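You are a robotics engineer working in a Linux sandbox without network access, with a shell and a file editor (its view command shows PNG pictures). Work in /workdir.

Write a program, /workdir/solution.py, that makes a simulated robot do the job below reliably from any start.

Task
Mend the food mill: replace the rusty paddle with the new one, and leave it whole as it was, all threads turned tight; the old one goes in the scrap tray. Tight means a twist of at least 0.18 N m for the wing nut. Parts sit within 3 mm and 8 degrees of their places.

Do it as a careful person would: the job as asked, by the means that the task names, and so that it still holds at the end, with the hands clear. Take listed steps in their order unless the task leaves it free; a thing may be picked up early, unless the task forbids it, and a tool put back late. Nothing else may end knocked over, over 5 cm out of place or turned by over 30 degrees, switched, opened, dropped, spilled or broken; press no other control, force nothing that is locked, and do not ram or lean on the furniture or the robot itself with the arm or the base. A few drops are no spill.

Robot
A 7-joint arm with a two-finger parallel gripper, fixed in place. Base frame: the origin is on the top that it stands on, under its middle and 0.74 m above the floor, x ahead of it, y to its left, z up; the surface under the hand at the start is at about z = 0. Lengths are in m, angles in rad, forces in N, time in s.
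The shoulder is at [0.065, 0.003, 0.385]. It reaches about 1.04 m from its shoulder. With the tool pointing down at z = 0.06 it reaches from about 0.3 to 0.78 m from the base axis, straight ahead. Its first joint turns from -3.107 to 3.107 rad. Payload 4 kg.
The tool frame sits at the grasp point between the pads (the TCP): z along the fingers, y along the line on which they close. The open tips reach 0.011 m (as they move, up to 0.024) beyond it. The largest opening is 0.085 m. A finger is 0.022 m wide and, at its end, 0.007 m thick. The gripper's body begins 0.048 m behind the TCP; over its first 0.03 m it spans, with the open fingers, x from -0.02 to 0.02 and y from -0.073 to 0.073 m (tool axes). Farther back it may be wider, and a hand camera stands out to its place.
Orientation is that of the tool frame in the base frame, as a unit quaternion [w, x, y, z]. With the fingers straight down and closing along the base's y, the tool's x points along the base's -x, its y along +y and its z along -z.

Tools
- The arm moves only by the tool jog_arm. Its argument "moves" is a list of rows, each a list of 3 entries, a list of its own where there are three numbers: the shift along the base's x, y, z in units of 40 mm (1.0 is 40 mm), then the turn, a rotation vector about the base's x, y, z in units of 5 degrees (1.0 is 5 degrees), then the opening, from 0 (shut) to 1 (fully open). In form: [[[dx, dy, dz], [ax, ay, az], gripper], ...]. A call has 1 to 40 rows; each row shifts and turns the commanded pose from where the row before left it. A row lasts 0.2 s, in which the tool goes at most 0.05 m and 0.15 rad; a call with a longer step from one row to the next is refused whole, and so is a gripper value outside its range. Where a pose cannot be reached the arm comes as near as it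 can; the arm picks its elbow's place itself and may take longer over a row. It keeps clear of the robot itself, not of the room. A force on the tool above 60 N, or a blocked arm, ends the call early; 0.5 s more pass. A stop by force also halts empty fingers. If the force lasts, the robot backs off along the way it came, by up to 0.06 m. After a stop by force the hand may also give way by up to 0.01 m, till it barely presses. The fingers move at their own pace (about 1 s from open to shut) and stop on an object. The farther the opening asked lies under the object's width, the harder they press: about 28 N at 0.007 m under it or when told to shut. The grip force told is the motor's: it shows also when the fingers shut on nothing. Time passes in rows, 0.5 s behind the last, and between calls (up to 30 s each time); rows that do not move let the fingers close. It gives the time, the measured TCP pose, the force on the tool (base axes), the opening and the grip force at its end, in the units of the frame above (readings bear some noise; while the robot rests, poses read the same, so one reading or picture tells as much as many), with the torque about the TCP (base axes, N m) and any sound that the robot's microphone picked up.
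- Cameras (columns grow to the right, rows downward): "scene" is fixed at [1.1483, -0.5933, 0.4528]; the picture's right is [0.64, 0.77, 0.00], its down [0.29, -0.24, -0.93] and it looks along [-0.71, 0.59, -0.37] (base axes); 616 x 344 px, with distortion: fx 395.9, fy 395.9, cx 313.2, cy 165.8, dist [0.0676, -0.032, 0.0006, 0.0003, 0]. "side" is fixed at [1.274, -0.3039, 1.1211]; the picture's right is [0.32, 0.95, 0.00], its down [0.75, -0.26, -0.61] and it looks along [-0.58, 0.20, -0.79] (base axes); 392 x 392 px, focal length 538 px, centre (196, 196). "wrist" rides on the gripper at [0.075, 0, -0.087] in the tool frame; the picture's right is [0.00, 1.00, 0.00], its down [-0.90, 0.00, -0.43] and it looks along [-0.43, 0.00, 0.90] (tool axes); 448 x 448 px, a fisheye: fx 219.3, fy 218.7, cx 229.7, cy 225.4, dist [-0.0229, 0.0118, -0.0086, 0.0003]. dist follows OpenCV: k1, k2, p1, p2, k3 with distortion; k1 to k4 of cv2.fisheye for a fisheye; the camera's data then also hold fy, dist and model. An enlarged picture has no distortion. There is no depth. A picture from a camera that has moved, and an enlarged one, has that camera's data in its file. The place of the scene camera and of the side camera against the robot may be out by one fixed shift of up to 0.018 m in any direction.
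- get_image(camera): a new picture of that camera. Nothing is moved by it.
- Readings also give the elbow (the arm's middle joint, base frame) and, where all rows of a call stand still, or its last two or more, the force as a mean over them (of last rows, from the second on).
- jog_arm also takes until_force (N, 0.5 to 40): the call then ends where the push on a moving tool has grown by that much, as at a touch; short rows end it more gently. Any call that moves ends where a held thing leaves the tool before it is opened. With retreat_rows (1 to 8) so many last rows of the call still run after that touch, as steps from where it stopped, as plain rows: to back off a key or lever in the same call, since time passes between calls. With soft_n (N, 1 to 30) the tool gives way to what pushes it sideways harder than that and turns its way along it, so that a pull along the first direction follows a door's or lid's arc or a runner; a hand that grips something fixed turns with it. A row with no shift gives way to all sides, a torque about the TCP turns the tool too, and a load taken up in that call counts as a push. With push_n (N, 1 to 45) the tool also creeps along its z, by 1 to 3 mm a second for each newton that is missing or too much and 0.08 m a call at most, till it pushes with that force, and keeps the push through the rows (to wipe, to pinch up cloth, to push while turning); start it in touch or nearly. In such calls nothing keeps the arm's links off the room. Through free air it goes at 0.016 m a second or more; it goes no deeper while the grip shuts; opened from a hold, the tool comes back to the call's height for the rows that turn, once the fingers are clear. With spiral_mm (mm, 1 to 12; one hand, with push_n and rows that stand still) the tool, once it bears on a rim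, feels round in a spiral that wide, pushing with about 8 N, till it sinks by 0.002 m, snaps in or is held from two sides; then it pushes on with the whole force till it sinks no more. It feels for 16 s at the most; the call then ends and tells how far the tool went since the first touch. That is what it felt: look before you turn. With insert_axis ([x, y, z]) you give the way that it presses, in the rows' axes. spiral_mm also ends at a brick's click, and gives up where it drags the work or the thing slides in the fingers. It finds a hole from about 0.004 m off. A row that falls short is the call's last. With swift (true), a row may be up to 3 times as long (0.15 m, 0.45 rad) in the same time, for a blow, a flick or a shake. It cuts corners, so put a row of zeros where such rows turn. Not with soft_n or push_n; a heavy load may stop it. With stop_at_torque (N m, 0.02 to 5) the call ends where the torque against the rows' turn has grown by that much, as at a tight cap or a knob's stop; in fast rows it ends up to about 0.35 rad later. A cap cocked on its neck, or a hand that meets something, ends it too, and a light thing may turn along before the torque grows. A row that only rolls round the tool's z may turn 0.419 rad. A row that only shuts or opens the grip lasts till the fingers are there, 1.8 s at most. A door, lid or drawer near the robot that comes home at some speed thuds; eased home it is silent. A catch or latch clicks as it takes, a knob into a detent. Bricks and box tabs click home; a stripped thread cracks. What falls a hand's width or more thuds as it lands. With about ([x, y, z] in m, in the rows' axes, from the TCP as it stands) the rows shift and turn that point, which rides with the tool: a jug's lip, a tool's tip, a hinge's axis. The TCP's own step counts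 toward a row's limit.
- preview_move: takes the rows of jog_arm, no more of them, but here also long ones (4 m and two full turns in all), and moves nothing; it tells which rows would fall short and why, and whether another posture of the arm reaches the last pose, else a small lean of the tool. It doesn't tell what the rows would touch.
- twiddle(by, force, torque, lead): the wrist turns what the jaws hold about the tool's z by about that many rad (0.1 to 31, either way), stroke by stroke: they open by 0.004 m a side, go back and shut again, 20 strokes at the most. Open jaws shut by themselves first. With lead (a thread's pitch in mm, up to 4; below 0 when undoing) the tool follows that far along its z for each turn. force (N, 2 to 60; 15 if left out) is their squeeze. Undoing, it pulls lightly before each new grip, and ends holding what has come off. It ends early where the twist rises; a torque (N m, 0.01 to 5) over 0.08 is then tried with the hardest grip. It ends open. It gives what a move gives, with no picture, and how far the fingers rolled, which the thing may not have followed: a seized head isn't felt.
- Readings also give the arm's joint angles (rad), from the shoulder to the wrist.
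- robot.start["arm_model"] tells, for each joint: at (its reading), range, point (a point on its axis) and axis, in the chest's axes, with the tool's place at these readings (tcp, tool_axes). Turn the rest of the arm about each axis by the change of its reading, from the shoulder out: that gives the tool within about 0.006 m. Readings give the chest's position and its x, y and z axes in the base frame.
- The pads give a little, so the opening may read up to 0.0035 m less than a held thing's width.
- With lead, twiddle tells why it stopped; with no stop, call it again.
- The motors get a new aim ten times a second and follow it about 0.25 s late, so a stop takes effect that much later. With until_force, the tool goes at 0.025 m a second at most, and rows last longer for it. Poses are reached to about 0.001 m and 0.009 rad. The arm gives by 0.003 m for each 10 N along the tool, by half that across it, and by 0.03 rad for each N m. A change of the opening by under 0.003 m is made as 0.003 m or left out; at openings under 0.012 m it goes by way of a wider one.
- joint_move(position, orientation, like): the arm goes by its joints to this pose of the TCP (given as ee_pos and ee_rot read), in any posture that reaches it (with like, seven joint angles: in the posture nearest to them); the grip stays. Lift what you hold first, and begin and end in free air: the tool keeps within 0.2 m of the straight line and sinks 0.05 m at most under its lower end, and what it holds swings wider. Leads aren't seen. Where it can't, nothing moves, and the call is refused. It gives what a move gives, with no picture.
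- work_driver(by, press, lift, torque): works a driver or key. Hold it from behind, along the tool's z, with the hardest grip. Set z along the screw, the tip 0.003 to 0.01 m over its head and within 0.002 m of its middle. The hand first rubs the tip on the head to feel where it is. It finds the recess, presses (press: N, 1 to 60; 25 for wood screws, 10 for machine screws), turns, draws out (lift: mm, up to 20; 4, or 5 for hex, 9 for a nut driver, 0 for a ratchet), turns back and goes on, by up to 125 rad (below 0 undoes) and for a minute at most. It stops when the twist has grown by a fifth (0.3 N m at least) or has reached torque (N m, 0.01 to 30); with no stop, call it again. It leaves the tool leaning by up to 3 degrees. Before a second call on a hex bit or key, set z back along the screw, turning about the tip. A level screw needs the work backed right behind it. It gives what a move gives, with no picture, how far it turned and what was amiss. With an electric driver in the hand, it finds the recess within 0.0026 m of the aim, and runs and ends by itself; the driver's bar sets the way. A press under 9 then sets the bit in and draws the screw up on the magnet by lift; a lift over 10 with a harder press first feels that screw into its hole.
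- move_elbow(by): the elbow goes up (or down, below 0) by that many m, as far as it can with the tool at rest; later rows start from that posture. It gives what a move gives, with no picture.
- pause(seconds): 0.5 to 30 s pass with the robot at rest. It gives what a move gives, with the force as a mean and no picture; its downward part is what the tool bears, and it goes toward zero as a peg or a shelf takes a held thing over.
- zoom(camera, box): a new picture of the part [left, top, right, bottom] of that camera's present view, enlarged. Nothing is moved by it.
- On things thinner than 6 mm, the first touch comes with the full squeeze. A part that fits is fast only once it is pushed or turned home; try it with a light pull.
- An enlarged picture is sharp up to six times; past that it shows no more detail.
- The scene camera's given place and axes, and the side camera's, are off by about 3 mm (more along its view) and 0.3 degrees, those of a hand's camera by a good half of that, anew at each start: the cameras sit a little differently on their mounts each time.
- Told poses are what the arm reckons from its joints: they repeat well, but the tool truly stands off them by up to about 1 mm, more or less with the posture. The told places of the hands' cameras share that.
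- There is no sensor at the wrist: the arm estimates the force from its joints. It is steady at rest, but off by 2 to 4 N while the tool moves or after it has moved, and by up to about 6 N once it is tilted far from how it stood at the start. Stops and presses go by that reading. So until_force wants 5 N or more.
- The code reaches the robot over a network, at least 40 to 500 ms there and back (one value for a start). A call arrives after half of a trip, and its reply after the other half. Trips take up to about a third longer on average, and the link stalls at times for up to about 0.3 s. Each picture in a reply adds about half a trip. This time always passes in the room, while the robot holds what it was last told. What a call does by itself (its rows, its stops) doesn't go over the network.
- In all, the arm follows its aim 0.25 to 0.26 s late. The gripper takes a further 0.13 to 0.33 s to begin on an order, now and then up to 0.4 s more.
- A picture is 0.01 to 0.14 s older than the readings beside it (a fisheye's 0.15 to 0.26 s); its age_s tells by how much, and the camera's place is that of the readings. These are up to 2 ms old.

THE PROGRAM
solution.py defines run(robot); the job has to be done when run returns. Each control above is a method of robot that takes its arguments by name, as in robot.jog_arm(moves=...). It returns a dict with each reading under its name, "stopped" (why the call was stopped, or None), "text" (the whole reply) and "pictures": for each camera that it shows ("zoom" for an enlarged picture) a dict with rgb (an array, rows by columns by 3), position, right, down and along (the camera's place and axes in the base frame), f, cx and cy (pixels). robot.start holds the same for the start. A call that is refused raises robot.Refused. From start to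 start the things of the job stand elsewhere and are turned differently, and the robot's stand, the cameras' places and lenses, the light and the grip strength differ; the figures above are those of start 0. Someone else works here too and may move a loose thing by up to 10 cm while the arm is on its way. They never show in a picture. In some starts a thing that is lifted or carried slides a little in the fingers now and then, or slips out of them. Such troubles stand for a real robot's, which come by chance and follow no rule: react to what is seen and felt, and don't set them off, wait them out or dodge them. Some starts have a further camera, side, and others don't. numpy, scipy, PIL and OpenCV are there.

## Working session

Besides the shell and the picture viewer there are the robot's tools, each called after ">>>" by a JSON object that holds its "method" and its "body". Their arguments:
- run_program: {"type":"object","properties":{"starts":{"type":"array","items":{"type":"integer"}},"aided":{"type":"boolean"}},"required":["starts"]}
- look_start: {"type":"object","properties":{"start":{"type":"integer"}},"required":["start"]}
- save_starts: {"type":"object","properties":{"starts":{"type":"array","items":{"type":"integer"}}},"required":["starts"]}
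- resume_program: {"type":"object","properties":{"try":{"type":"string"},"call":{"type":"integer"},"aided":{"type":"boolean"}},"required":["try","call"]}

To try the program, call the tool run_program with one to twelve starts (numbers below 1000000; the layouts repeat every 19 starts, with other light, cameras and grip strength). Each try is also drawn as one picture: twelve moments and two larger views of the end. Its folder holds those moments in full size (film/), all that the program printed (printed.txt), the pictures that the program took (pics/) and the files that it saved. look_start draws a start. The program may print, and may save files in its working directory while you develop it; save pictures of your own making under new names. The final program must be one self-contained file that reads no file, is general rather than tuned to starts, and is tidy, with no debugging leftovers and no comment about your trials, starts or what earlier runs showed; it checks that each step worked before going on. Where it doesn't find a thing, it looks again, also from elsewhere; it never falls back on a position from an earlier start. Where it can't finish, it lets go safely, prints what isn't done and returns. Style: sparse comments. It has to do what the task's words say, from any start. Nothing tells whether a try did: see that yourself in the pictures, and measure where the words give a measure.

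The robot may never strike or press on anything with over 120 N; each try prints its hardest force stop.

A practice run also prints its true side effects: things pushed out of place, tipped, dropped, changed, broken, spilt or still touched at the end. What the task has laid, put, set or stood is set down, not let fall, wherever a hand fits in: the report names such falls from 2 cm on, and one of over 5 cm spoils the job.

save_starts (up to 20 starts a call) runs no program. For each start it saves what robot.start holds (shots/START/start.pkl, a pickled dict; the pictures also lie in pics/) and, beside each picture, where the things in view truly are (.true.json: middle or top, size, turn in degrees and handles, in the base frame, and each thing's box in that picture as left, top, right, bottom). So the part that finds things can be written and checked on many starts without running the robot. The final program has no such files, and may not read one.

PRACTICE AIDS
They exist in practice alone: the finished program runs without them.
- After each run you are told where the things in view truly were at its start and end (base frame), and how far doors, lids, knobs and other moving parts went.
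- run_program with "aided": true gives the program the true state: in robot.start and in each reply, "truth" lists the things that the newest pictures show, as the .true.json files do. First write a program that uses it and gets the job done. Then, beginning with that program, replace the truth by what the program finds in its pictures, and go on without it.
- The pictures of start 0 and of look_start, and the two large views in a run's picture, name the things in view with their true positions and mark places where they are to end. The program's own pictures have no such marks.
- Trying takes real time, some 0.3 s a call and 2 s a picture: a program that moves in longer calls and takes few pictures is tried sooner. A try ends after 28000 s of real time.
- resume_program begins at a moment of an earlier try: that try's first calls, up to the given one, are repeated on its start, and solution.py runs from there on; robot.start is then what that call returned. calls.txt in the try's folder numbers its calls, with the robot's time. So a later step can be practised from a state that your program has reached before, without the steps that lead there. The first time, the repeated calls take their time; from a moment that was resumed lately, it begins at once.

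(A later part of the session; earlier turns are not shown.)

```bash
                if all(flat(spot - other) > 0.01 for other in tried):
                    if self.examine(part, spot):
                        return
                    tried.append(spot)
        raise Failed(f'the {part.name} is nowhere to be seen')

    def confirm(self, part):
        """Sees whether a part is where it should be, and finds it if not."""
        if self.sight(part):
            return True
        self.peer(part.pose.p, 0.24)
        if not self.sight(part, 0.015, np.pi, 0.01 * (part.pose.p[2] > 0.03)):
            self.hunt(part, part.pose.p)
        return False

    def survey(self):
        self.arm.unfold()
        self.find_mill()
        mill = self.mill.pose
        for swing in (0, 0.25, -0.25):
            views = self.overview(turn(swing * Z) @ mill.p)
            self.table = Table(mill.p, views)
            if self.find_tray(views):
                break
        else:
            raise Failed('the scrap tray is nowhere to be seen')
        self.table.chart(views, self.posts())
        self.crank.pose, self.bridge.pose = mill + SHOULDER * Z, mill + RIM_TOP * Z
        self.hunt(self.new, mill.p, views)
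        for nut, side in zip(self.nuts, (1, -1)):
            nut.pose = mill @ Pose([side * STUD, 0, BRIDGE_TOP])
            self.study(nut, 0.19, mill.yaw)
            self.studs.append(nut.pose.p * [1, 1, 0])
        self.study(self.crank, 0.21, mill.yaw)
        along = self.studs[0] - self.studs[1]
        self.mill.pose = upright(np.mean(self.studs, 0), np.arctan2(along[1], along[0]))
        self.bridge.pose = self.mill.pose + RIM_TOP * Z
        self.home = {self.bridge: self.bridge.pose, self.crank: level(self.crank.pose)}

    def gauge(self):
        """Measures how the held part sits in the fingers. One view tells depth poorly, so a slide
        straight down is taken as long as it explains the picture about as well as any other."""
        arm, part = self.arm, self.held
        for slide, pitch in ((4 * MM, 0), (12 * MM, 16), (24 * MM, 32)):
            view = arm.look(arm.pose @ self.hold @ part.model.pts, slide + 2 * MM)
            pose, step = arm.pose @ self.hold, max(MM, slide / 10)
            x, y, z = arm.pose.R.T
            rolls = steps(30, 3) * DEG if part.body is PADDLE_BODY else [0]
            if part in self.nuts:
                rolls = steps(21, 3) * DEG - wrap(pose.yaw - arm.pose.yaw, np.pi)
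            poses = [pose.turned(b * pose.R[:, 2]) for b in rolls]
            sunk = view.match(part.model, poses, steps(slide, step)[:, None] * Z, step,
                              (0.15, 0.7, 3, 0.7, 1, 4), arm.pose.R)
            poses = [p.turned(a * DEG * y, arm.pose.p + 0.015 * z) for a in steps(pitch, 4) for p in poses]
            free = view.match(part.model, poses, lattice(slide, step, x, z), step,
                              (3, 0.7, 3, 0.7, 4, 4), arm.pose.R)
            score, pose = sunk if sunk[0] > free[0] - 0.08 else free
            if score > 1.15 * SEEN:
                self.hold = arm.pose.inv() @ pose
                return
        if abs(arm.gap - part.width) > 4 * MM:
            raise Lost(f'the {part.name} is not in the fingers')

    # Choosing places and grasps

    def spots(self, every):
        """Bare points of the table that the hand reaches straight down."""
        spots = self.table.cells[::every, ::every].reshape(-1, 3)
        spots = spots[abs(flat(spots - self.arm.shoulder) - 0.49) < 0.13]
        return spots[self.table.at(self.table.free, spots) > 0.03]

    def berths(self, part):
        """Free spots of the table near the mill, the best for each heading of the part."""
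        table, mill, spots = self.table, self.mill.pose.p, self.spots(3)
        ways = mill + np.linspace(0, 1, 12)[:, None, None] * (spots - mill)
        penalty = flat(spots - mill) + 3 * (0.13 - table.at(table.tall, ways).min(0)).clip(0)
        posts = self.posts(part)
        posts[:, 3] += 0.02 * (posts[:, 3] > 0.13)
        found = []
        for yaw in np.arange(0, 360, 30) * DEG:
            own = part.posts(upright(NIL, yaw))
            room = (self.room(spots[:, None] + own[:, :3], posts) - own[:, 3]).min(1)
            worth = 8 * room.clip(None, 0.065) - penalty
            if room[worth.argmax()] > 0.02:
                found.append((worth.max(), upright(spots[worth.argmax()], yaw)))
        if not found:
            raise Failed(f'there is no room on the table for the {part.name}')
        best = max(worth for worth, _ in found)
        return [(3 * (best - worth), pose) for worth, pose in found]

    def stands(self, part):
        """Poses on the table, as near upright as the hand can hold a fallen part, its top leaning outward."""
        arm, posts, found = self.arm, self.posts(part), []
        raised = righting(self.hold)[1] @ self.hold
        for spot in self.spots(9):
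            for yaw in np.arange(0, 360, 30) * DEG:
                pose = raised.turned(yaw * Z)
                pose += spot - pose @ part.body.middle * [1, 1, 0] - (pose @ part.body.pts)[:, 2].min() * Z
                room = min(self.room(pose @ part.body.pts[::5], posts).min(), 0.07)
                if room > 0.03:
                    inward = np.sin(pose.tilt) - pose.R[:, 2] @ heading(arm.bearing(spot))
                    found.append((flat(spot - arm.pose.p) - 20 * room + inward, pose))
        if not found:
            raise Failed(f'there is no room on the table for the {part.name}')
        return found

    def tray_spots(self, part):
        inside = lattice(0.02, 2 * MM)
        spots = self.tray.pose @ inside
        room = np.minimum(0.075 - abs(inside).max(1), aside(spots, self.mill.posts()[:3]).min(-1))
        spot = spots[(room.clip(None, 0.066) - 0.05 * flat(inside)).argmax()] * [1, 1, 0] + TRAY_FLOOR * Z
        return [(0, upright(spot, yaw * DEG)) for yaw in range(0, 360, 15)]

    def strain(self, pose, opening, posts):
        """The cost of a pose of the hand; infinite where the arm can't take it."""
        arm = self.arm
        P, r = hand_balls(pose, opening)
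        if abs(arm.roll(pose)) > 165 * DEG or not arm.reaches(pose) or (P[2:, 2] - r[2:]).min() < 4 * MM:
            return np.inf
        return (0.1 * arm.roll(pose) ** 2 + 40 * self.crowding(pose, opening, posts)
                + 20 * max(arm.stretch(pose) - 0.69, 0) * (pose.tilt < 179 * DEG))

    def plan(self, part, goals):
        """The grasp that best suits both the part where it is and one of the goals."""
        posts, stance, opening = self.posts(part), part.stance(), self.opening(part)
        if part.askew:
            posts = np.r_[posts, part.posts()[flat(part.posts()[:, :3] - stance @ part.waist) > 0.035]]
        starts = [(cost + self.strain(stance @ grasp, opening, posts), grasp)
                  for cost, grasp in (part.fallen_grasps() if part.askew else part.grasps)]
        best, choice = np.inf, None
        for cost, grasp in sorted(starts, key=lambda s: s[0]):
            if cost >= best:
                break
            if part.askew:
                cost += 3 * righting(grasp.inv())[0]
            else:
                cost += min(more + self.strain(goal @ grasp, opening, posts) for more, goal in goals)
            if cost < best:
                best, choice = cost, grasp
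        return choice

    def choose(self, goals):
        """The goal that best suits the way the part is held, as (cost, pose)."""
        arm, posts, costs = self.arm, self.posts(self.held), []
        for cost, goal in goals:
            pose = goal @ self.hold.inv()
            beyond = 100 + arm.stretch(pose) + (abs(arm.roll(pose)) > 165 * DEG)
            costs.append((cost + min(self.strain(pose, arm.gap + 0.029, posts), beyond), goal))
        return min(costs, key=lambda c: c[0])

    def opening(self, part):
        return part.girth() + (0.018 if part.askew else 0.029)

    # Taking and placing

    def take(self, part, goals):
        """Shuts the fingers on a part, after seeing from close by that it is still there."""
        arm = self.arm
        for _ in range(7):
            expected, opening = part.pose, self.opening(part)
            grasp = self.plan(part, goals(part)) or self.plan(part, self.berths(part))
            if grasp is None:
                raise Failed(f'the {part.name} is out of reach')
            self.travel(arm.leaned(part.stance() @ grasp + HOVER * Z), opening)
            if not self.confirm(part):
                continue
            half = part.pose.turned(np.pi * Z)
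            if part.period < 4 and near(half, expected, 8 * MM, 10 * DEG):
                part.pose = half
            if not near(part.pose, expected, 8 * MM, 10 * DEG):
                continue
            expected, target = part.pose, part.stance() @ grasp
            arm.settle(target + 0.024 * Z, MM)
            if not arm.lower(0.024, 9, 4 * MM) or (part.askew and arm.pose.p[2] - target.p[2] < 5 * MM):
                arm.settle(target, 0.7 * MM)
                if part.askew or (self.sight(part, 2 * MM, 0.0) and near(part.pose, expected, 3 * MM, 6 * DEG)):
                    arm.grip(0.0)
                    if abs(arm.gap - part.girth()) < (8 if part.askew else 4) * MM:
                        self.held, self.hold = part, arm.pose.inv() @ part.pose
                        return
                    arm.grip(opening)
            self.rise(HOVER)
            if part.pose.p[2] < 0.03:
                self.hunt(part, part.pose.p)
        raise Failed(f'the fingers find no hold on the {part.name}')

    def lift(self):
        """Straight up off its seat, and out from under the mill's rim if it stands there."""
        arm, part = self.arm, self.held
        self.rise(0.036, 5 * MM)
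        p = (arm.pose @ self.hold).p
        lack = (part.posts()[:, 3] + 8 * MM - aside(part.posts(), self.mill.posts()[:3]).min(1)).max()
        if p[2] < 0.07 and lack > 0:
            away = (p - self.mill.pose.p) * [1, 1, 0] / flat(p - self.mill.pose.p)
            arm.move(arm.aim + 1.3 * lack * away, step=0.01)
        if not part.askew:
            self.gauge()

    def touch_down(self, goal):
        """Lowers the held part till it bears; True if that is near the height of its goal."""
        arm, part = self.arm, self.held
        for force in (6, 9):
            arm.lower((arm.pose @ self.hold).p[2] - goal.p[2] + 6 * MM, force)
            part.pose = arm.pose @ self.hold
            if part.pose.p[2] - goal.p[2] < 5 * MM + 0.051 * np.sin(abs(part.pose.tilt - goal.tilt)):
                return True
        return False

    def seat(self, goal, above, within, test=None):
        """Lowers the held part onto its goal, a little aside each time that it doesn't go home."""
        arm, part = self.arm, self.held
        for nudge in (NIL, NIL, X, -X, Y, -Y, 2 * X, -2 * X):
            self.gauge()
            for height in above:
                pose = arm.leaned((goal + height * Z) @ self.hold.inv())
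                arm.settle(pose + 1.2 * MM * turn(pose.yaw * Z) @ nudge, within)
            if self.touch_down(goal) and (test is None or test(goal)):
                return
            self.rise(max(goal.p[2] + above[0] - (arm.pose @ self.hold).p[2], 2 * MM), 5 * MM)
        raise Failed(f'the {part.name} does not go down to its place')

    def release(self):
        arm, part = self.arm, self.held
        arm.grip(min(OPEN, max(self.opening(part), arm.gap + 0.02)))
        self.held = None
        arm.move(arm.aim + -0.03 * arm.aim.R[:, 2], arm.aim + -0.03 * arm.aim.R[:, 2] + 0.03 * Z,
                 step=0.01, rest=True)

    def bring(self, part, goals, put):
        """Takes a part and puts it at one of its goals; starts over if it is lost or sits badly."""
        arm = self.arm
        for _ in range(8):
            try:
                self.take(part, goals)
                if part in self.nuts and part.pose.p[2] > RIM_TOP:
                    self.unscrew(part)
                self.lift()
                if part.askew:
                    self.stand_up(part)
                elif self.choose(goals(part))[0] > 100 and part is not self.old:
                    self.set_down(part, self.berths)
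                elif put(part, goals):
                    return
            except Lost:
                p, self.held = arm.pose.p, None
                arm.reach_for(arm.aim + 0.02 * Z, opening=self.opening(part))
                if part.pose.p[2] > 0.03 and flat(p - part.pose.p) < 0.04:
                    self.confirm(part)
                else:
                    self.hunt(part, p)
        raise Failed(f'the {part.name} could not be put in its place')

    def hover(self, goals, height):
        goal = self.choose(goals)[1]
        self.travel(self.arm.leaned((goal + height * Z) @ self.hold.inv()))
        return goal

    def vacant(self, part, goal):
        """Whether the table is still bare where the held part is to go; what isn't goes on the map."""
        table, view = self.table, self.arm.look()
        held = self.arm.pose @ self.hold @ part.body.pts
        taken = table.under(part.posts(goal), 0.02) & view.sees(table.cells) & ~table.bare(view, table.cells)
        taken &= ~view.behind(table.cells, held)
        taken = cv2.morphologyEx(taken.astype(np.uint8), cv2.MORPH_OPEN, np.ones((3, 3))) > 0
        if taken.any():
            table.free = np.minimum(table.free, table.distances(taken))
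        return not taken.any()

    def hover_over_free(self, part, goals):
        for _ in range(4):
            goal = self.hover(goals(part), 0.11)
            if self.vacant(part, goal):
                break
        return self.hover([(0, goal)], 0.03)

    def set_down(self, part, goals):
        self.seat(self.hover_over_free(part, goals), [0.01], 2 * MM)
        self.release()
        part.pose = upright(part.pose.p * [1, 1, 0], part.pose.yaw)
        self.confirm(part)
        return True

    def stand_up(self, part):
        """Tips the hand over with a fallen part in it and lets that settle on its foot."""
        self.touch_down(self.hover_over_free(part, self.stands))
        self.release()
        self.hunt(part, part.pose @ part.body.middle)

    def scrapped(self):
        return self.old.pose.p[2] < 0.01 and abs(self.tray.pose.inv() @ self.old.pose.p).max() < 0.035

    def check_tray(self):
        if not self.sight(self.tray, 0.01) and not self.find_tray(self.overview(self.tray.pose.p)):
            raise Failed('the scrap tray is nowhere to be seen')

    def scrap(self, part, goals):
        for _ in range(4):
            goal, expected = self.hover(goals(part), 0.13), self.tray.pose
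            self.check_tray()
            if flat(self.tray.pose.p - expected.p) < 8 * MM:
                self.hover([(0, goal)], 0.035)
                if self.sight(self.tray) and flat(self.tray.pose.p - expected.p) < 8 * MM:
                    break
        self.seat(goal, [0.03], 2 * MM)
        self.release()
        part.pose = upright(part.pose.p * [1, 1, 0] + TRAY_FLOOR * Z, part.pose.yaw)
        self.confirm(part)
        self.check_tray()
        return self.scrapped()

    def press_home(self, goal):
        arm = self.arm
        arm.run([(arm.aim + (goal.p[2] - MM - self.held.pose.p[2]) * Z, 0.0)] * 2)
        return (arm.pose @ self.hold).p[2] - goal.p[2] < 3 * MM

    def fit(self, part, goals):
        """Puts a part on its pin, studs or square."""
        arm = self.arm
        above = {self.new: [0.02], self.bridge: [0.035, 0.021], self.crank: [0.019]}[part]
        goal = self.hover(goals(part), above[0] + 0.01)
        self.seat(goal, above, 0.5 * MM, self.press_home)
        askew = wrap(self.home[part].yaw - goal.yaw)
        if abs(askew) > 2 * DEG:
            arm.run(arm.spin_rows(arm.aim, askew, 0.0, 0.05, goal.p))
        self.release()
        part.pose = goal = goal.turned(askew * Z)
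        self.confirm(part)
        return (np.linalg.norm(part.pose.p - goal.p) < 2.5 * MM and not part.askew
                and abs(wrap(part.pose.yaw - goal.yaw, part.period)) < 5 * DEG)

    # The wing nuts

    def regrip(self, nut, sense):
        """Opens, turns back by half a turn, looks how high the nut stands and shuts on it again."""
        arm = self.arm
        axis = min(self.studs, key=lambda s: flat(s - nut.pose.p))
        arm.grip(self.opening(nut))
        self.held = None
        nut.pose = upright(axis + nut.pose.p[2] * Z, arm.aim.yaw)
        arm.run(arm.spin_rows(arm.aim, -sense * np.pi, arm.opening))
        arm.raise_elbow()
        arm.settle(hand(axis + max(BRIDGE_TOP + 0.0255, nut.pose.p[2] + 0.0225) * Z, arm.aim.yaw), 0.7 * MM)
        self.sight(nut, 0.0, 45 * DEG, 4 * MM)
        idle = arm.twist
        arm.grip(0.0)
        if abs(arm.gap - nut.width) > 5 * MM:
            raise Lost(f'the {nut.name} is off its stud')
        self.held, self.hold = nut, arm.pose.inv() @ nut.pose
        return idle

    def follows_pull(self):
        """Pulls lightly; the hand stays up only if the nut came along."""
        arm = self.arm
        start, low, gap = arm.aim, arm.pose.p[2], arm.gap
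        arm.run([(start + (low + 4 * MM - start.p[2]) * Z, 0.0)] * 2)
        if arm.pose.p[2] - low > 2.5 * MM and gap - arm.gap < 0.7 * MM:
            return True
        arm.run([(start, 0.0)])
        return False

    def unscrew(self, nut):
        """Half turns till the nut is free."""
        arm = self.arm
        for _ in range(24):
            angle = max(np.pi / 2 - arm.roll(arm.aim), 0.1)
            arm.run(arm.spin_rows(arm.aim, angle, 0.0))
            nut.pose += PITCH * angle / (2 * np.pi) * Z
            if nut.pose.p[2] > THREAD_TOP - 1.2 * MM and self.follows_pull():
                return
            self.regrip(nut, 1)
        raise Failed(f'the {nut.name} does not come off')

    def stud_tops(self, nut):
        stud = self.studs[self.nuts.index(nut)]
        return [(0, upright(stud + THREAD_TOP * Z, self.arm.bearing(stud) + a * DEG)) for a in (-40, 140)]

    def start_thread(self, goal):
        arm = self.arm
        pressed = arm.aim + (goal.p[2] - 0.5 * MM - self.held.pose.p[2]) * Z
        arm.run(arm.spin_rows(pressed, -150 * DEG - arm.roll(arm.aim), 0.0, 0.14, goal.p))
        self.held.pose = goal
        return not self.follows_pull()

    def screw(self, nut, goals):
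        """Sets a nut on its stud and turns it down till it is tight on the bridge."""
        arm = self.arm
        goal = max((g for _, g in goals(nut)), key=lambda g: arm.roll(g @ self.hold.inv()))
        self.hover([(0, goal)], 0.016)
        self.seat(goal, [0.005], 0.4 * MM, self.start_thread)
        for _ in range(26):
            idle = self.regrip(nut, -1)
            if self.tighten(nut, idle):
                break
            nut.pose += -PITCH / 2 * Z
        else:
            raise Failed(f'the {nut.name} does not get tight')
        self.held = None
        nut.pose = upright(nut.pose.p, arm.aim.yaw + 20 * DEG)
        self.sight(nut, 0.0, 45 * DEG, 4 * MM)
        self.rise(HOVER)
        return nut.pose.p[2] < BRIDGE_TOP + 2.2 * MM

    def tighten(self, nut, idle):
        """Turns the held nut on to the end of a stroke. True if it bears a twist that goes when the fingers open."""
        arm = self.arm
        step = 0.1 if nut.pose.p[2] < BRIDGE_TOP + 1.8 * MM else 0.2
        while arm.roll(arm.aim) > -85 * DEG:
            if arm.run(arm.spin_rows(arm.aim, -np.pi / 2 - arm.roll(arm.aim), 0.0, step), stop_at_torque=TIGHT):
                break
            for _ in range(8):
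                arm.run(arm.spin_rows(arm.aim, -0.05, 0.0))
                twist = arm.twist
                if twist - idle > TIGHT:
                    arm.grip(self.opening(nut))
                    if twist - arm.twist > 0.65 * TIGHT:
                        return True
                    idle = arm.twist
                    arm.grip(0.0)
        return False

    # The whole of it

    def take_apart(self):
        for part in [self.crank] + self.nuts + [self.bridge]:
            self.bring(part, self.berths, self.set_down)
        self.old.pose = upright(self.mill.pose.p + PIN * Z, self.home[self.crank].yaw)
        self.study(self.old, 0.24, self.mill.pose.yaw)
        self.home[self.new] = upright(self.mill.pose.p + PIN * Z, self.old.pose.yaw)

    def homes(self, part):
        return [(0, self.home[part])]

    def mount_crank(self):
        """The crank goes on the square as it now stands."""
        yaw = self.home[self.crank].yaw
        self.shaft.pose = upright(self.mill.pose.p + PIN * Z, self.new.pose.yaw)
        self.study(self.shaft, 0.22, yaw)
        goal = upright(self.shaft.pose.p * [1, 1, 0] + SHOULDER * Z,
                       yaw + wrap(self.shaft.pose.yaw - yaw, np.pi / 2))
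        self.bring(self.crank, lambda part: [(0, goal)], self.fit)

    def review(self):
        self.peer(self.old.pose.p, 0.26)
        self.check_tray()
        self.confirm(self.old)
        if not self.scrapped():
            self.bring(self.old, self.tray_spots, self.scrap)

    def steps(self):
        yield 'finding the mill and its parts', self.survey
        yield 'taking the mill apart', self.take_apart
        yield 'the rusty paddle into the scrap tray', lambda: self.bring(self.old, self.tray_spots, self.scrap)
        yield 'the new paddle in', lambda: self.bring(self.new, self.homes, self.fit)
        yield 'the bridge on', lambda: self.bring(self.bridge, self.homes, self.fit)
        for nut in self.nuts:
            yield f'the {nut.name} tight', lambda n=nut: self.bring(n, self.stud_tops, self.screw)
        yield 'the crank on', self.mount_crank
        yield 'a last look at the scrap tray', self.review

    def withdraw(self):
        arm = self.arm
        if self.held in self.nuts and self.held.pose.p[2] > RIM_TOP and not self.follows_pull():
            self.release()
        if self.held:
            self.stand_up(self.held) if self.held.askew else self.set_down(self.held, self.berths)
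        arm.reach_for(arm.leaned(arm.aim + max(0.3 - arm.aim.p[2], MM) * Z))


def run(robot):
    job = Job(robot)
    todo = list(job.steps())
    try:
        while todo:
            todo[0][1]()
            todo.pop(0)
        print('The mill is mended.')
    except (Failed, robot.Refused) as trouble:
        print(f'Stopped: {trouble}. Not done: ' + ', '.join(name for name, _ in todo) + '.')
    try:
        job.withdraw()
    except (Failed, robot.Refused) as trouble:
        print(f'The hand could not withdraw: {trouble}.')
E
python - <<'E'
s=open('/workdir/dev/hooks.py').read()
s=s.replace("for _n in ('hunt',","""_discover = discover
def discover(views, model, p, *a):
    r = _discover(views, model, p, *a)
    _log('  discover', _MODELS.get(id(model)), np.round([f[0] for f in r], 2), _fmt(r[0][1]), 'near', np.round(p*1000), 'pics', [v.n for v in views])
    for v in views: _FITS.append((v.n, _MODELS.get(id(model)), r[0][0], r[0][1].p, r[0][1].R, v.pose.p, v.pose.R, v.gap))
    _pk.dump(_FITS, open('fits.pkl', 'wb'))
    return r
_wrap(Job, 'vacant', lambda s, r, p, g: _log('  vacant' if r else '  TAKEN', _fmt(g), 'pic', _S['pics']))
_wrap(Job, 'follows_pull', lambda s, r: _log('  pull', r, round(s.arm.pose.p[2]*1000, 1), round(s.arm.gap*1000, 1)))
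_wrap(Job, 'press_home', lambda s, r, g: _log('  home', r, round(((s.arm.pose @ s.hold).p[2]-g.p[2])*1000, 1), np.round(s.arm.force, 1)))
for _n in ('stand_up', 'review', 'hunt',""")
open('/workdir/dev/hooks.py','w').write(s)
E
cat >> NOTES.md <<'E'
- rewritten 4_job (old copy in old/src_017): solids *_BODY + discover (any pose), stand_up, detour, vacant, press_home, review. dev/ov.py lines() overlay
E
python - <<'E'
import sys,time; sys.path.insert(0,'dev')
from ov import *
np.set_printoptions(suppress=True,precision=2,linewidth=200)
# rusty test and shaft scores on old pictures
for s in (1,2,3,5,6,7,8,10,11):
    d=f'runs/017_start{s}'; F=pickle.load(open(d+'/fits.pkl','rb')); o=[];sh=[]
    for f in F:
        if f[1]=='PADDLE' and f[2]>.55:
            v,_=getview(d,f[0]); pose=Pose(f[3],f[4])
            bl=np.array([r*heading(a*DEG)+(3.5+a*0.062)*Z for r in (28,42) for a in range(15,300,15)])
            o.append(np.median(v.chroma(pose@(bl*MM))@[1,0,-1]))
        if f[1]=='SHAFT':
            v,_=getview(d,f[0]); pose=Pose(f[3],f[4])
            r=v.match(SHAFT,[pose.turned(a*Z) for a in steps(.8,.125)],lattice(3*MM,MM),MM,(3,3,.3,4,4,10))
            sh.append((round(r[0],2),np.round(r[1].p[:2]*1000,1).tolist()))
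    print(s,np.array(o),sh)
E
```

```text
1 [ 0.    0.    0.59  0.58  0.55  0.55  0.56  0.03  0.02  0.01  0.04 -0.  ] []
2 [-0.09 -0.09  0.48  0.49  0.45  0.45 -0.07 -0.08 -0.1  -0.07 -0.08] [(np.float64(0.79), [571.5, -63.3]), (np.float64(0.78), [571.6, -63.3])]
3 [-0.05 -0.06  0.55  0.56  0.56  0.53  0.55 -0.01 -0.01 -0.04 -0.02 -0.02] [(np.float64(0.74), [501.1, -135.5])]
5 [-0.03 -0.05  0.55  0.56  0.54  0.52  0.53 -0.03 -0.03 -0.05 -0.01  0.  ] [(np.float64(0.8), [573.3, -135.8])]
6 [0.01 0.02 0.64 0.64 0.62 0.58 0.58 0.03 0.04 0.04 0.05 0.03] [(np.float64(0.74), [643.6, -204.0])]
7 [-0.   -0.    0.62  0.62  0.59  0.54  0.54 -0.   -0.    0.03  0.03  0.02  0.03  0.04] [(np.float64(0.75), [573.4, -206.1])]
8 [-0.   -0.01  0.61  0.62  0.61  0.57  0.04  0.05  0.04  0.04  0.03] [(np.float64(0.75), [502.0, -204.4]), (np.float64(0.73), [501.7, -204.6]), (np.float64(0.75), [501.8, -204.7]), (np.float64(0.77), [501.4, -204.8])]
10 [0.07 0.07 0.68 0.66 0.68 0.64 0.64 0.06 0.07 0.05 0.04 0.06] [(np.float64(0.86), [466.1, 382.5]), (np.float64(0.76), [466.3, 382.5])]
11 [0.04 0.04 0.66 0.69 0.68 0.67 0.67 0.06 0.07 0.06 0.06 0.05] [(np.float64(0.78), [210.4, -449.3]), (np.float64(0.76), [210.6, -449.2]), (np.float64(0.79), [210.1, -449.2]), (np.float64(0.8), [210.1, -448.9])]
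```

```bash
cd /workdir && ls && wc -l src/* && cat build.sh
```

```text
build.sh
dev
old
pics
runs
shots
solution.py
src
start0
tmp
  213 src/1_geom.py
  278 src/2_see.py
  196 src/3_arm.py
  859 src/4_job.py
 1546 total
#!/bin/sh
cat src/1_geom.py src/2_see.py src/3_arm.py src/4_job.py "$@" > solution.py
```

```bash
cd /workdir && cat src/1_geom.py
```

```text
"""Replace the rusty paddle of the food mill.

The wrist camera finds every part by fitting a model of its edges. The mill is taken apart onto
free spots of the table and put together again in the order of its leaflet.
"""
from contextlib import suppress

import cv2
import numpy as np
from scipy.optimize import least_squares
from scipy.spatial import ConvexHull
from scipy.spatial.transform import Rotation

MM = 1e-3
DEG = np.pi / 180
X, Y, Z = np.eye(3)
NIL = np.zeros(3)


class Failed(Exception):
    """A step can't be done."""


class Lost(Failed):
    """The part is no longer in the fingers."""


class Short(Failed):
    """The arm can't take the pose."""


# Geometry

def wrap(a, period=2 * np.pi):
    return (a + period / 2) % period - period / 2


def heading(a):
    return np.array([np.cos(a), np.sin(a), 0.0])


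def turn(v):
    return Rotation.from_rotvec(v).as_matrix()


def rotvec(R):
    return Rotation.from_matrix(R).as_rotvec()


def flat(v):
    return np.linalg.norm(np.asarray(v)[..., :2], axis=-1)


def steps(half, step):
    n = int(round(half / step))
    return np.arange(-n, n + 1) * step


def lattice(half, step, a=X, b=Y):
    s = steps(half, step)
    return (s[:, None, None] * a + s[None, :, None] * b).reshape(-1, 3)


class Pose:
    def __init__(self, p, R=np.eye(3)):
        self.p, self.R = np.array(p, float), np.array(R, float)

    def __matmul__(self, other):
        if isinstance(other, Pose):
            return Pose(self.p + self.R @ other.p, self.R @ other.R)
        return np.asarray(other) @ self.R.T + self.p

    def __add__(self, shift):
        return Pose(self.p + shift, self.R)

    def inv(self):
        return Pose(-self.R.T @ self.p, self.R.T)

    def turned(self, v, about=None):
        R, about = turn(v), self.p if about is None else about
        return Pose(about + R @ (self.p - about), R @ self.R)

    @property
    def yaw(self):
        return np.arctan2(self.R[1, 0], self.R[0, 0])

    @property
    def tilt(self):
        return np.arccos(np.clip(self.R[2, 2], -1, 1))


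def upright(p, yaw):
    return Pose(p, turn(yaw * Z))


def level(pose):
    return upright(pose.p, pose.yaw)


def near(a, b, distance, angle):
    return np.linalg.norm(a.p - b.p) < distance and np.linalg.norm(rotvec(a.R @ b.R.T)) < angle


def hand(p, yaw, lean=0.0):
    """Fingers down, the camera on the side of yaw, the tips leaning that way."""
    return Pose(p, turn(yaw * Z) @ np.diag([1.0, -1.0, -1.0]) @ turn(lean * Y))


# Edge models, in mm, with the origin under each part's axis

class Edges:
    """Points on lines (from, to, how many, the two faces that meet there); by default always in sight."""

    def __init__(self, lines, true_to=0.15):
        pts, tan, faces = [], [], []
        for a, b, n, *meeting in lines:
            a, b = np.array(a, float), np.array(b, float)
            pts += [a + (b - a) * (k + 0.5) / n for k in range(n)]
            tan += [(b - a) / n] * n
            faces += [meeting or [Z, -Z]] * n
        self.pts, self.tan, self.faces = np.array(pts) * MM, np.array(tan) * MM, np.array(faces)
        self.sharp = (self.faces[:, 0] * self.faces[:, 1]).sum(1) < 0.7
        self.offsets = (self.faces * self.pts[:, None]).sum(2)
        self.radius, self.true_to = flat(self.pts).max(), true_to * MM
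        self.middle = (self.pts.min(0) + self.pts.max(0)) / 2

    def shown(self, eye):
        """Which points are on an outline or a crease, seen from a place in the part's frame."""
        a, b = (eye @ self.faces[:, k].T > self.offsets[:, k] for k in (0, 1))
        return (a != b) | (a & self.sharp)


def ring(x, z, r, n, spare=0.0, face=None):
    """A level circle, less the arcs within spare of the x axis."""
    out = []
    for a in (np.arange(n) + 0.5) * 2 * np.pi / n:
        p, t = np.array([x, 0, z]) + r * heading(a), np.pi * r / n * heading(a + np.pi / 2)
        if abs(p[1]) >= spare:
            out.append((p - t, p + t, 1))
    return out if face is None else on(face, out)


def on(face, lines):
    """Lines that show only with their face."""
    return [(*line, face, NIL) for line in lines]


def sides(x0, x1, half, z, n):
    return [((x0, y, z), (x1, y, z), n) for y in (-half, half)]


def across(xs, half, z, n):
    return [((x, -half, z), (x, half, z), n) for x in xs]


def oblong(x0, x1, half, z, nx, ny):
    return sides(x0, x1, half, z, nx) + across((x0, x1), half, z, ny)


def blade():
    v = [51 * heading(k * 30 * DEG) + (3.5 + 1.85 * k) * Z for k in range(11)]
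    return [(a, b, 6) for a, b in zip(v, v[1:])] + [(a, a * [0.45, 0.45, 1], 9) for a in (v[0], v[-1])]


def lathe(x, profile, n=16):
    return [[x, 0, z] + r * heading(2 * np.pi * k / n) for r, z in profile for k in range(n)]


def slab(outline, half):
    return [(x, y, z) for x, z in outline for y in (-half, half)]


def solid(spacing, *pieces):
    """The edges of convex pieces, less those that lie in or on another piece."""
    hulls, out = [ConvexHull(piece) for piece in pieces], []
    for hull in hulls:
        for i, k in np.ndindex(*hull.neighbors.shape):
            j = hull.neighbors[i, k]
            one, other = hull.equations[[i, j], :3]
            if j > i and one @ other < 0.9999:
                a, b = hull.points[np.delete(hull.simplices[i], k)]
                cuts = np.linspace(a, b, int(np.linalg.norm(b - a) / spacing) + 2)
                out += [(p, q, 1, one, other) for p, q in zip(cuts, cuts[1:])
                        if all((h.equations @ np.r_[(p + q) / 2, 1]).max() > 0.3 for h in hulls if h is not hull)]
    return out


RIM = ring(0, 98, 86, 56, spare=16) + ring(0, 98, 80, 56, spare=16)
SQUARE = oblong(-3.55, 3.55, 3.55, 84, 4, 4)
MILL = Edges(RIM + sides(20, 82, 14, 108, 12) + sides(-82, -20, 14, 108, 12)
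             + across((-112, 112), 14, 108, 6)
             + [e for x in (-98, 98) for e in ring(x, 119, 7.5, 14) + ring(x, 119, 3.3, 8)])
BRIDGE = Edges(oblong(-112, 112, 14, 10, 32, 10) + ring(0, 10, 8.6, 20)
               + ring(98, 10, 3.7, 14) + ring(-98, 10, 3.7, 14))
CRANK = Edges(sides(-11, 42, 11.9, 11, 18) + across((-11.8,), 11, 11, 12)
              + oblong(-5.6, 5.6, 5.6, 11, 8, 8) + ring(57, 48, 8, 20))
NUT = Edges(ring(0, 11, 7.5, 32, spare=2.6) + ring(0, 11, 3.3, 20)
            + oblong(12, 17, 2, 20, 4, 3) + oblong(-17, -12, 2, 20, 4, 3))
PADDLE = Edges(blade() + SQUARE)
SHAFT = Edges(SQUARE + oblong(-5, 5, 5, 81, 4, 4) + ring(0, 68, 8, 24))
TRAY = Edges(sides(-66, 66, 78.5, 22, 20) + across((-78.5, 78.5), 66, 22, 20))

WING = [(6.5, 2), (14, 6), (18, 15), (17, 20), (12, 20), (6.5, 10)]
NUT_BODY = Edges(solid(3, lathe(0, [(9, 0), (7.5, 11)]), slab(WING, 2), slab([(-x, z) for x, z in WING], 2))
                 + ring(0, 11, 3.3, 8, face=Z) + ring(0, 0, 3.3, 8, face=-Z), 0.35)
CRANK_BODY = Edges(solid(6, slab([(-12, 0), (69, 0), (69, 11), (-12, 11)], 12),
                         lathe(57, [(8, 11), (11.4, 23), (11.4, 42), (8, 48)]))
                   + on(Z, oblong(-5.6, 5.6, 5.6, 11, 2, 2)) + on(-Z, oblong(-5.6, 5.6, 5.6, 0, 2, 2)), 0.5)
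BRIDGE_BODY = Edges(solid(10, slab([(-112, 0), (112, 0), (112, 10), (-112, 10)], 14))
                    + [e for x, r in ((0, 8.6), (98, 3.7), (-98, 3.7))
                       for e in ring(x, 10, r, 6, face=Z) + ring(x, 0, r, 6, face=-Z)], 0.5)
PADDLE_BODY = Edges(blade() + solid(7, lathe(0, [(16, 0), (16, 24), (8, 30)], 12), lathe(0, [(8, 29), (8, 68)], 12),
                                    slab([(-5, 68), (5, 68), (5, 82), (-5, 82)], 5)), 0.5)
```

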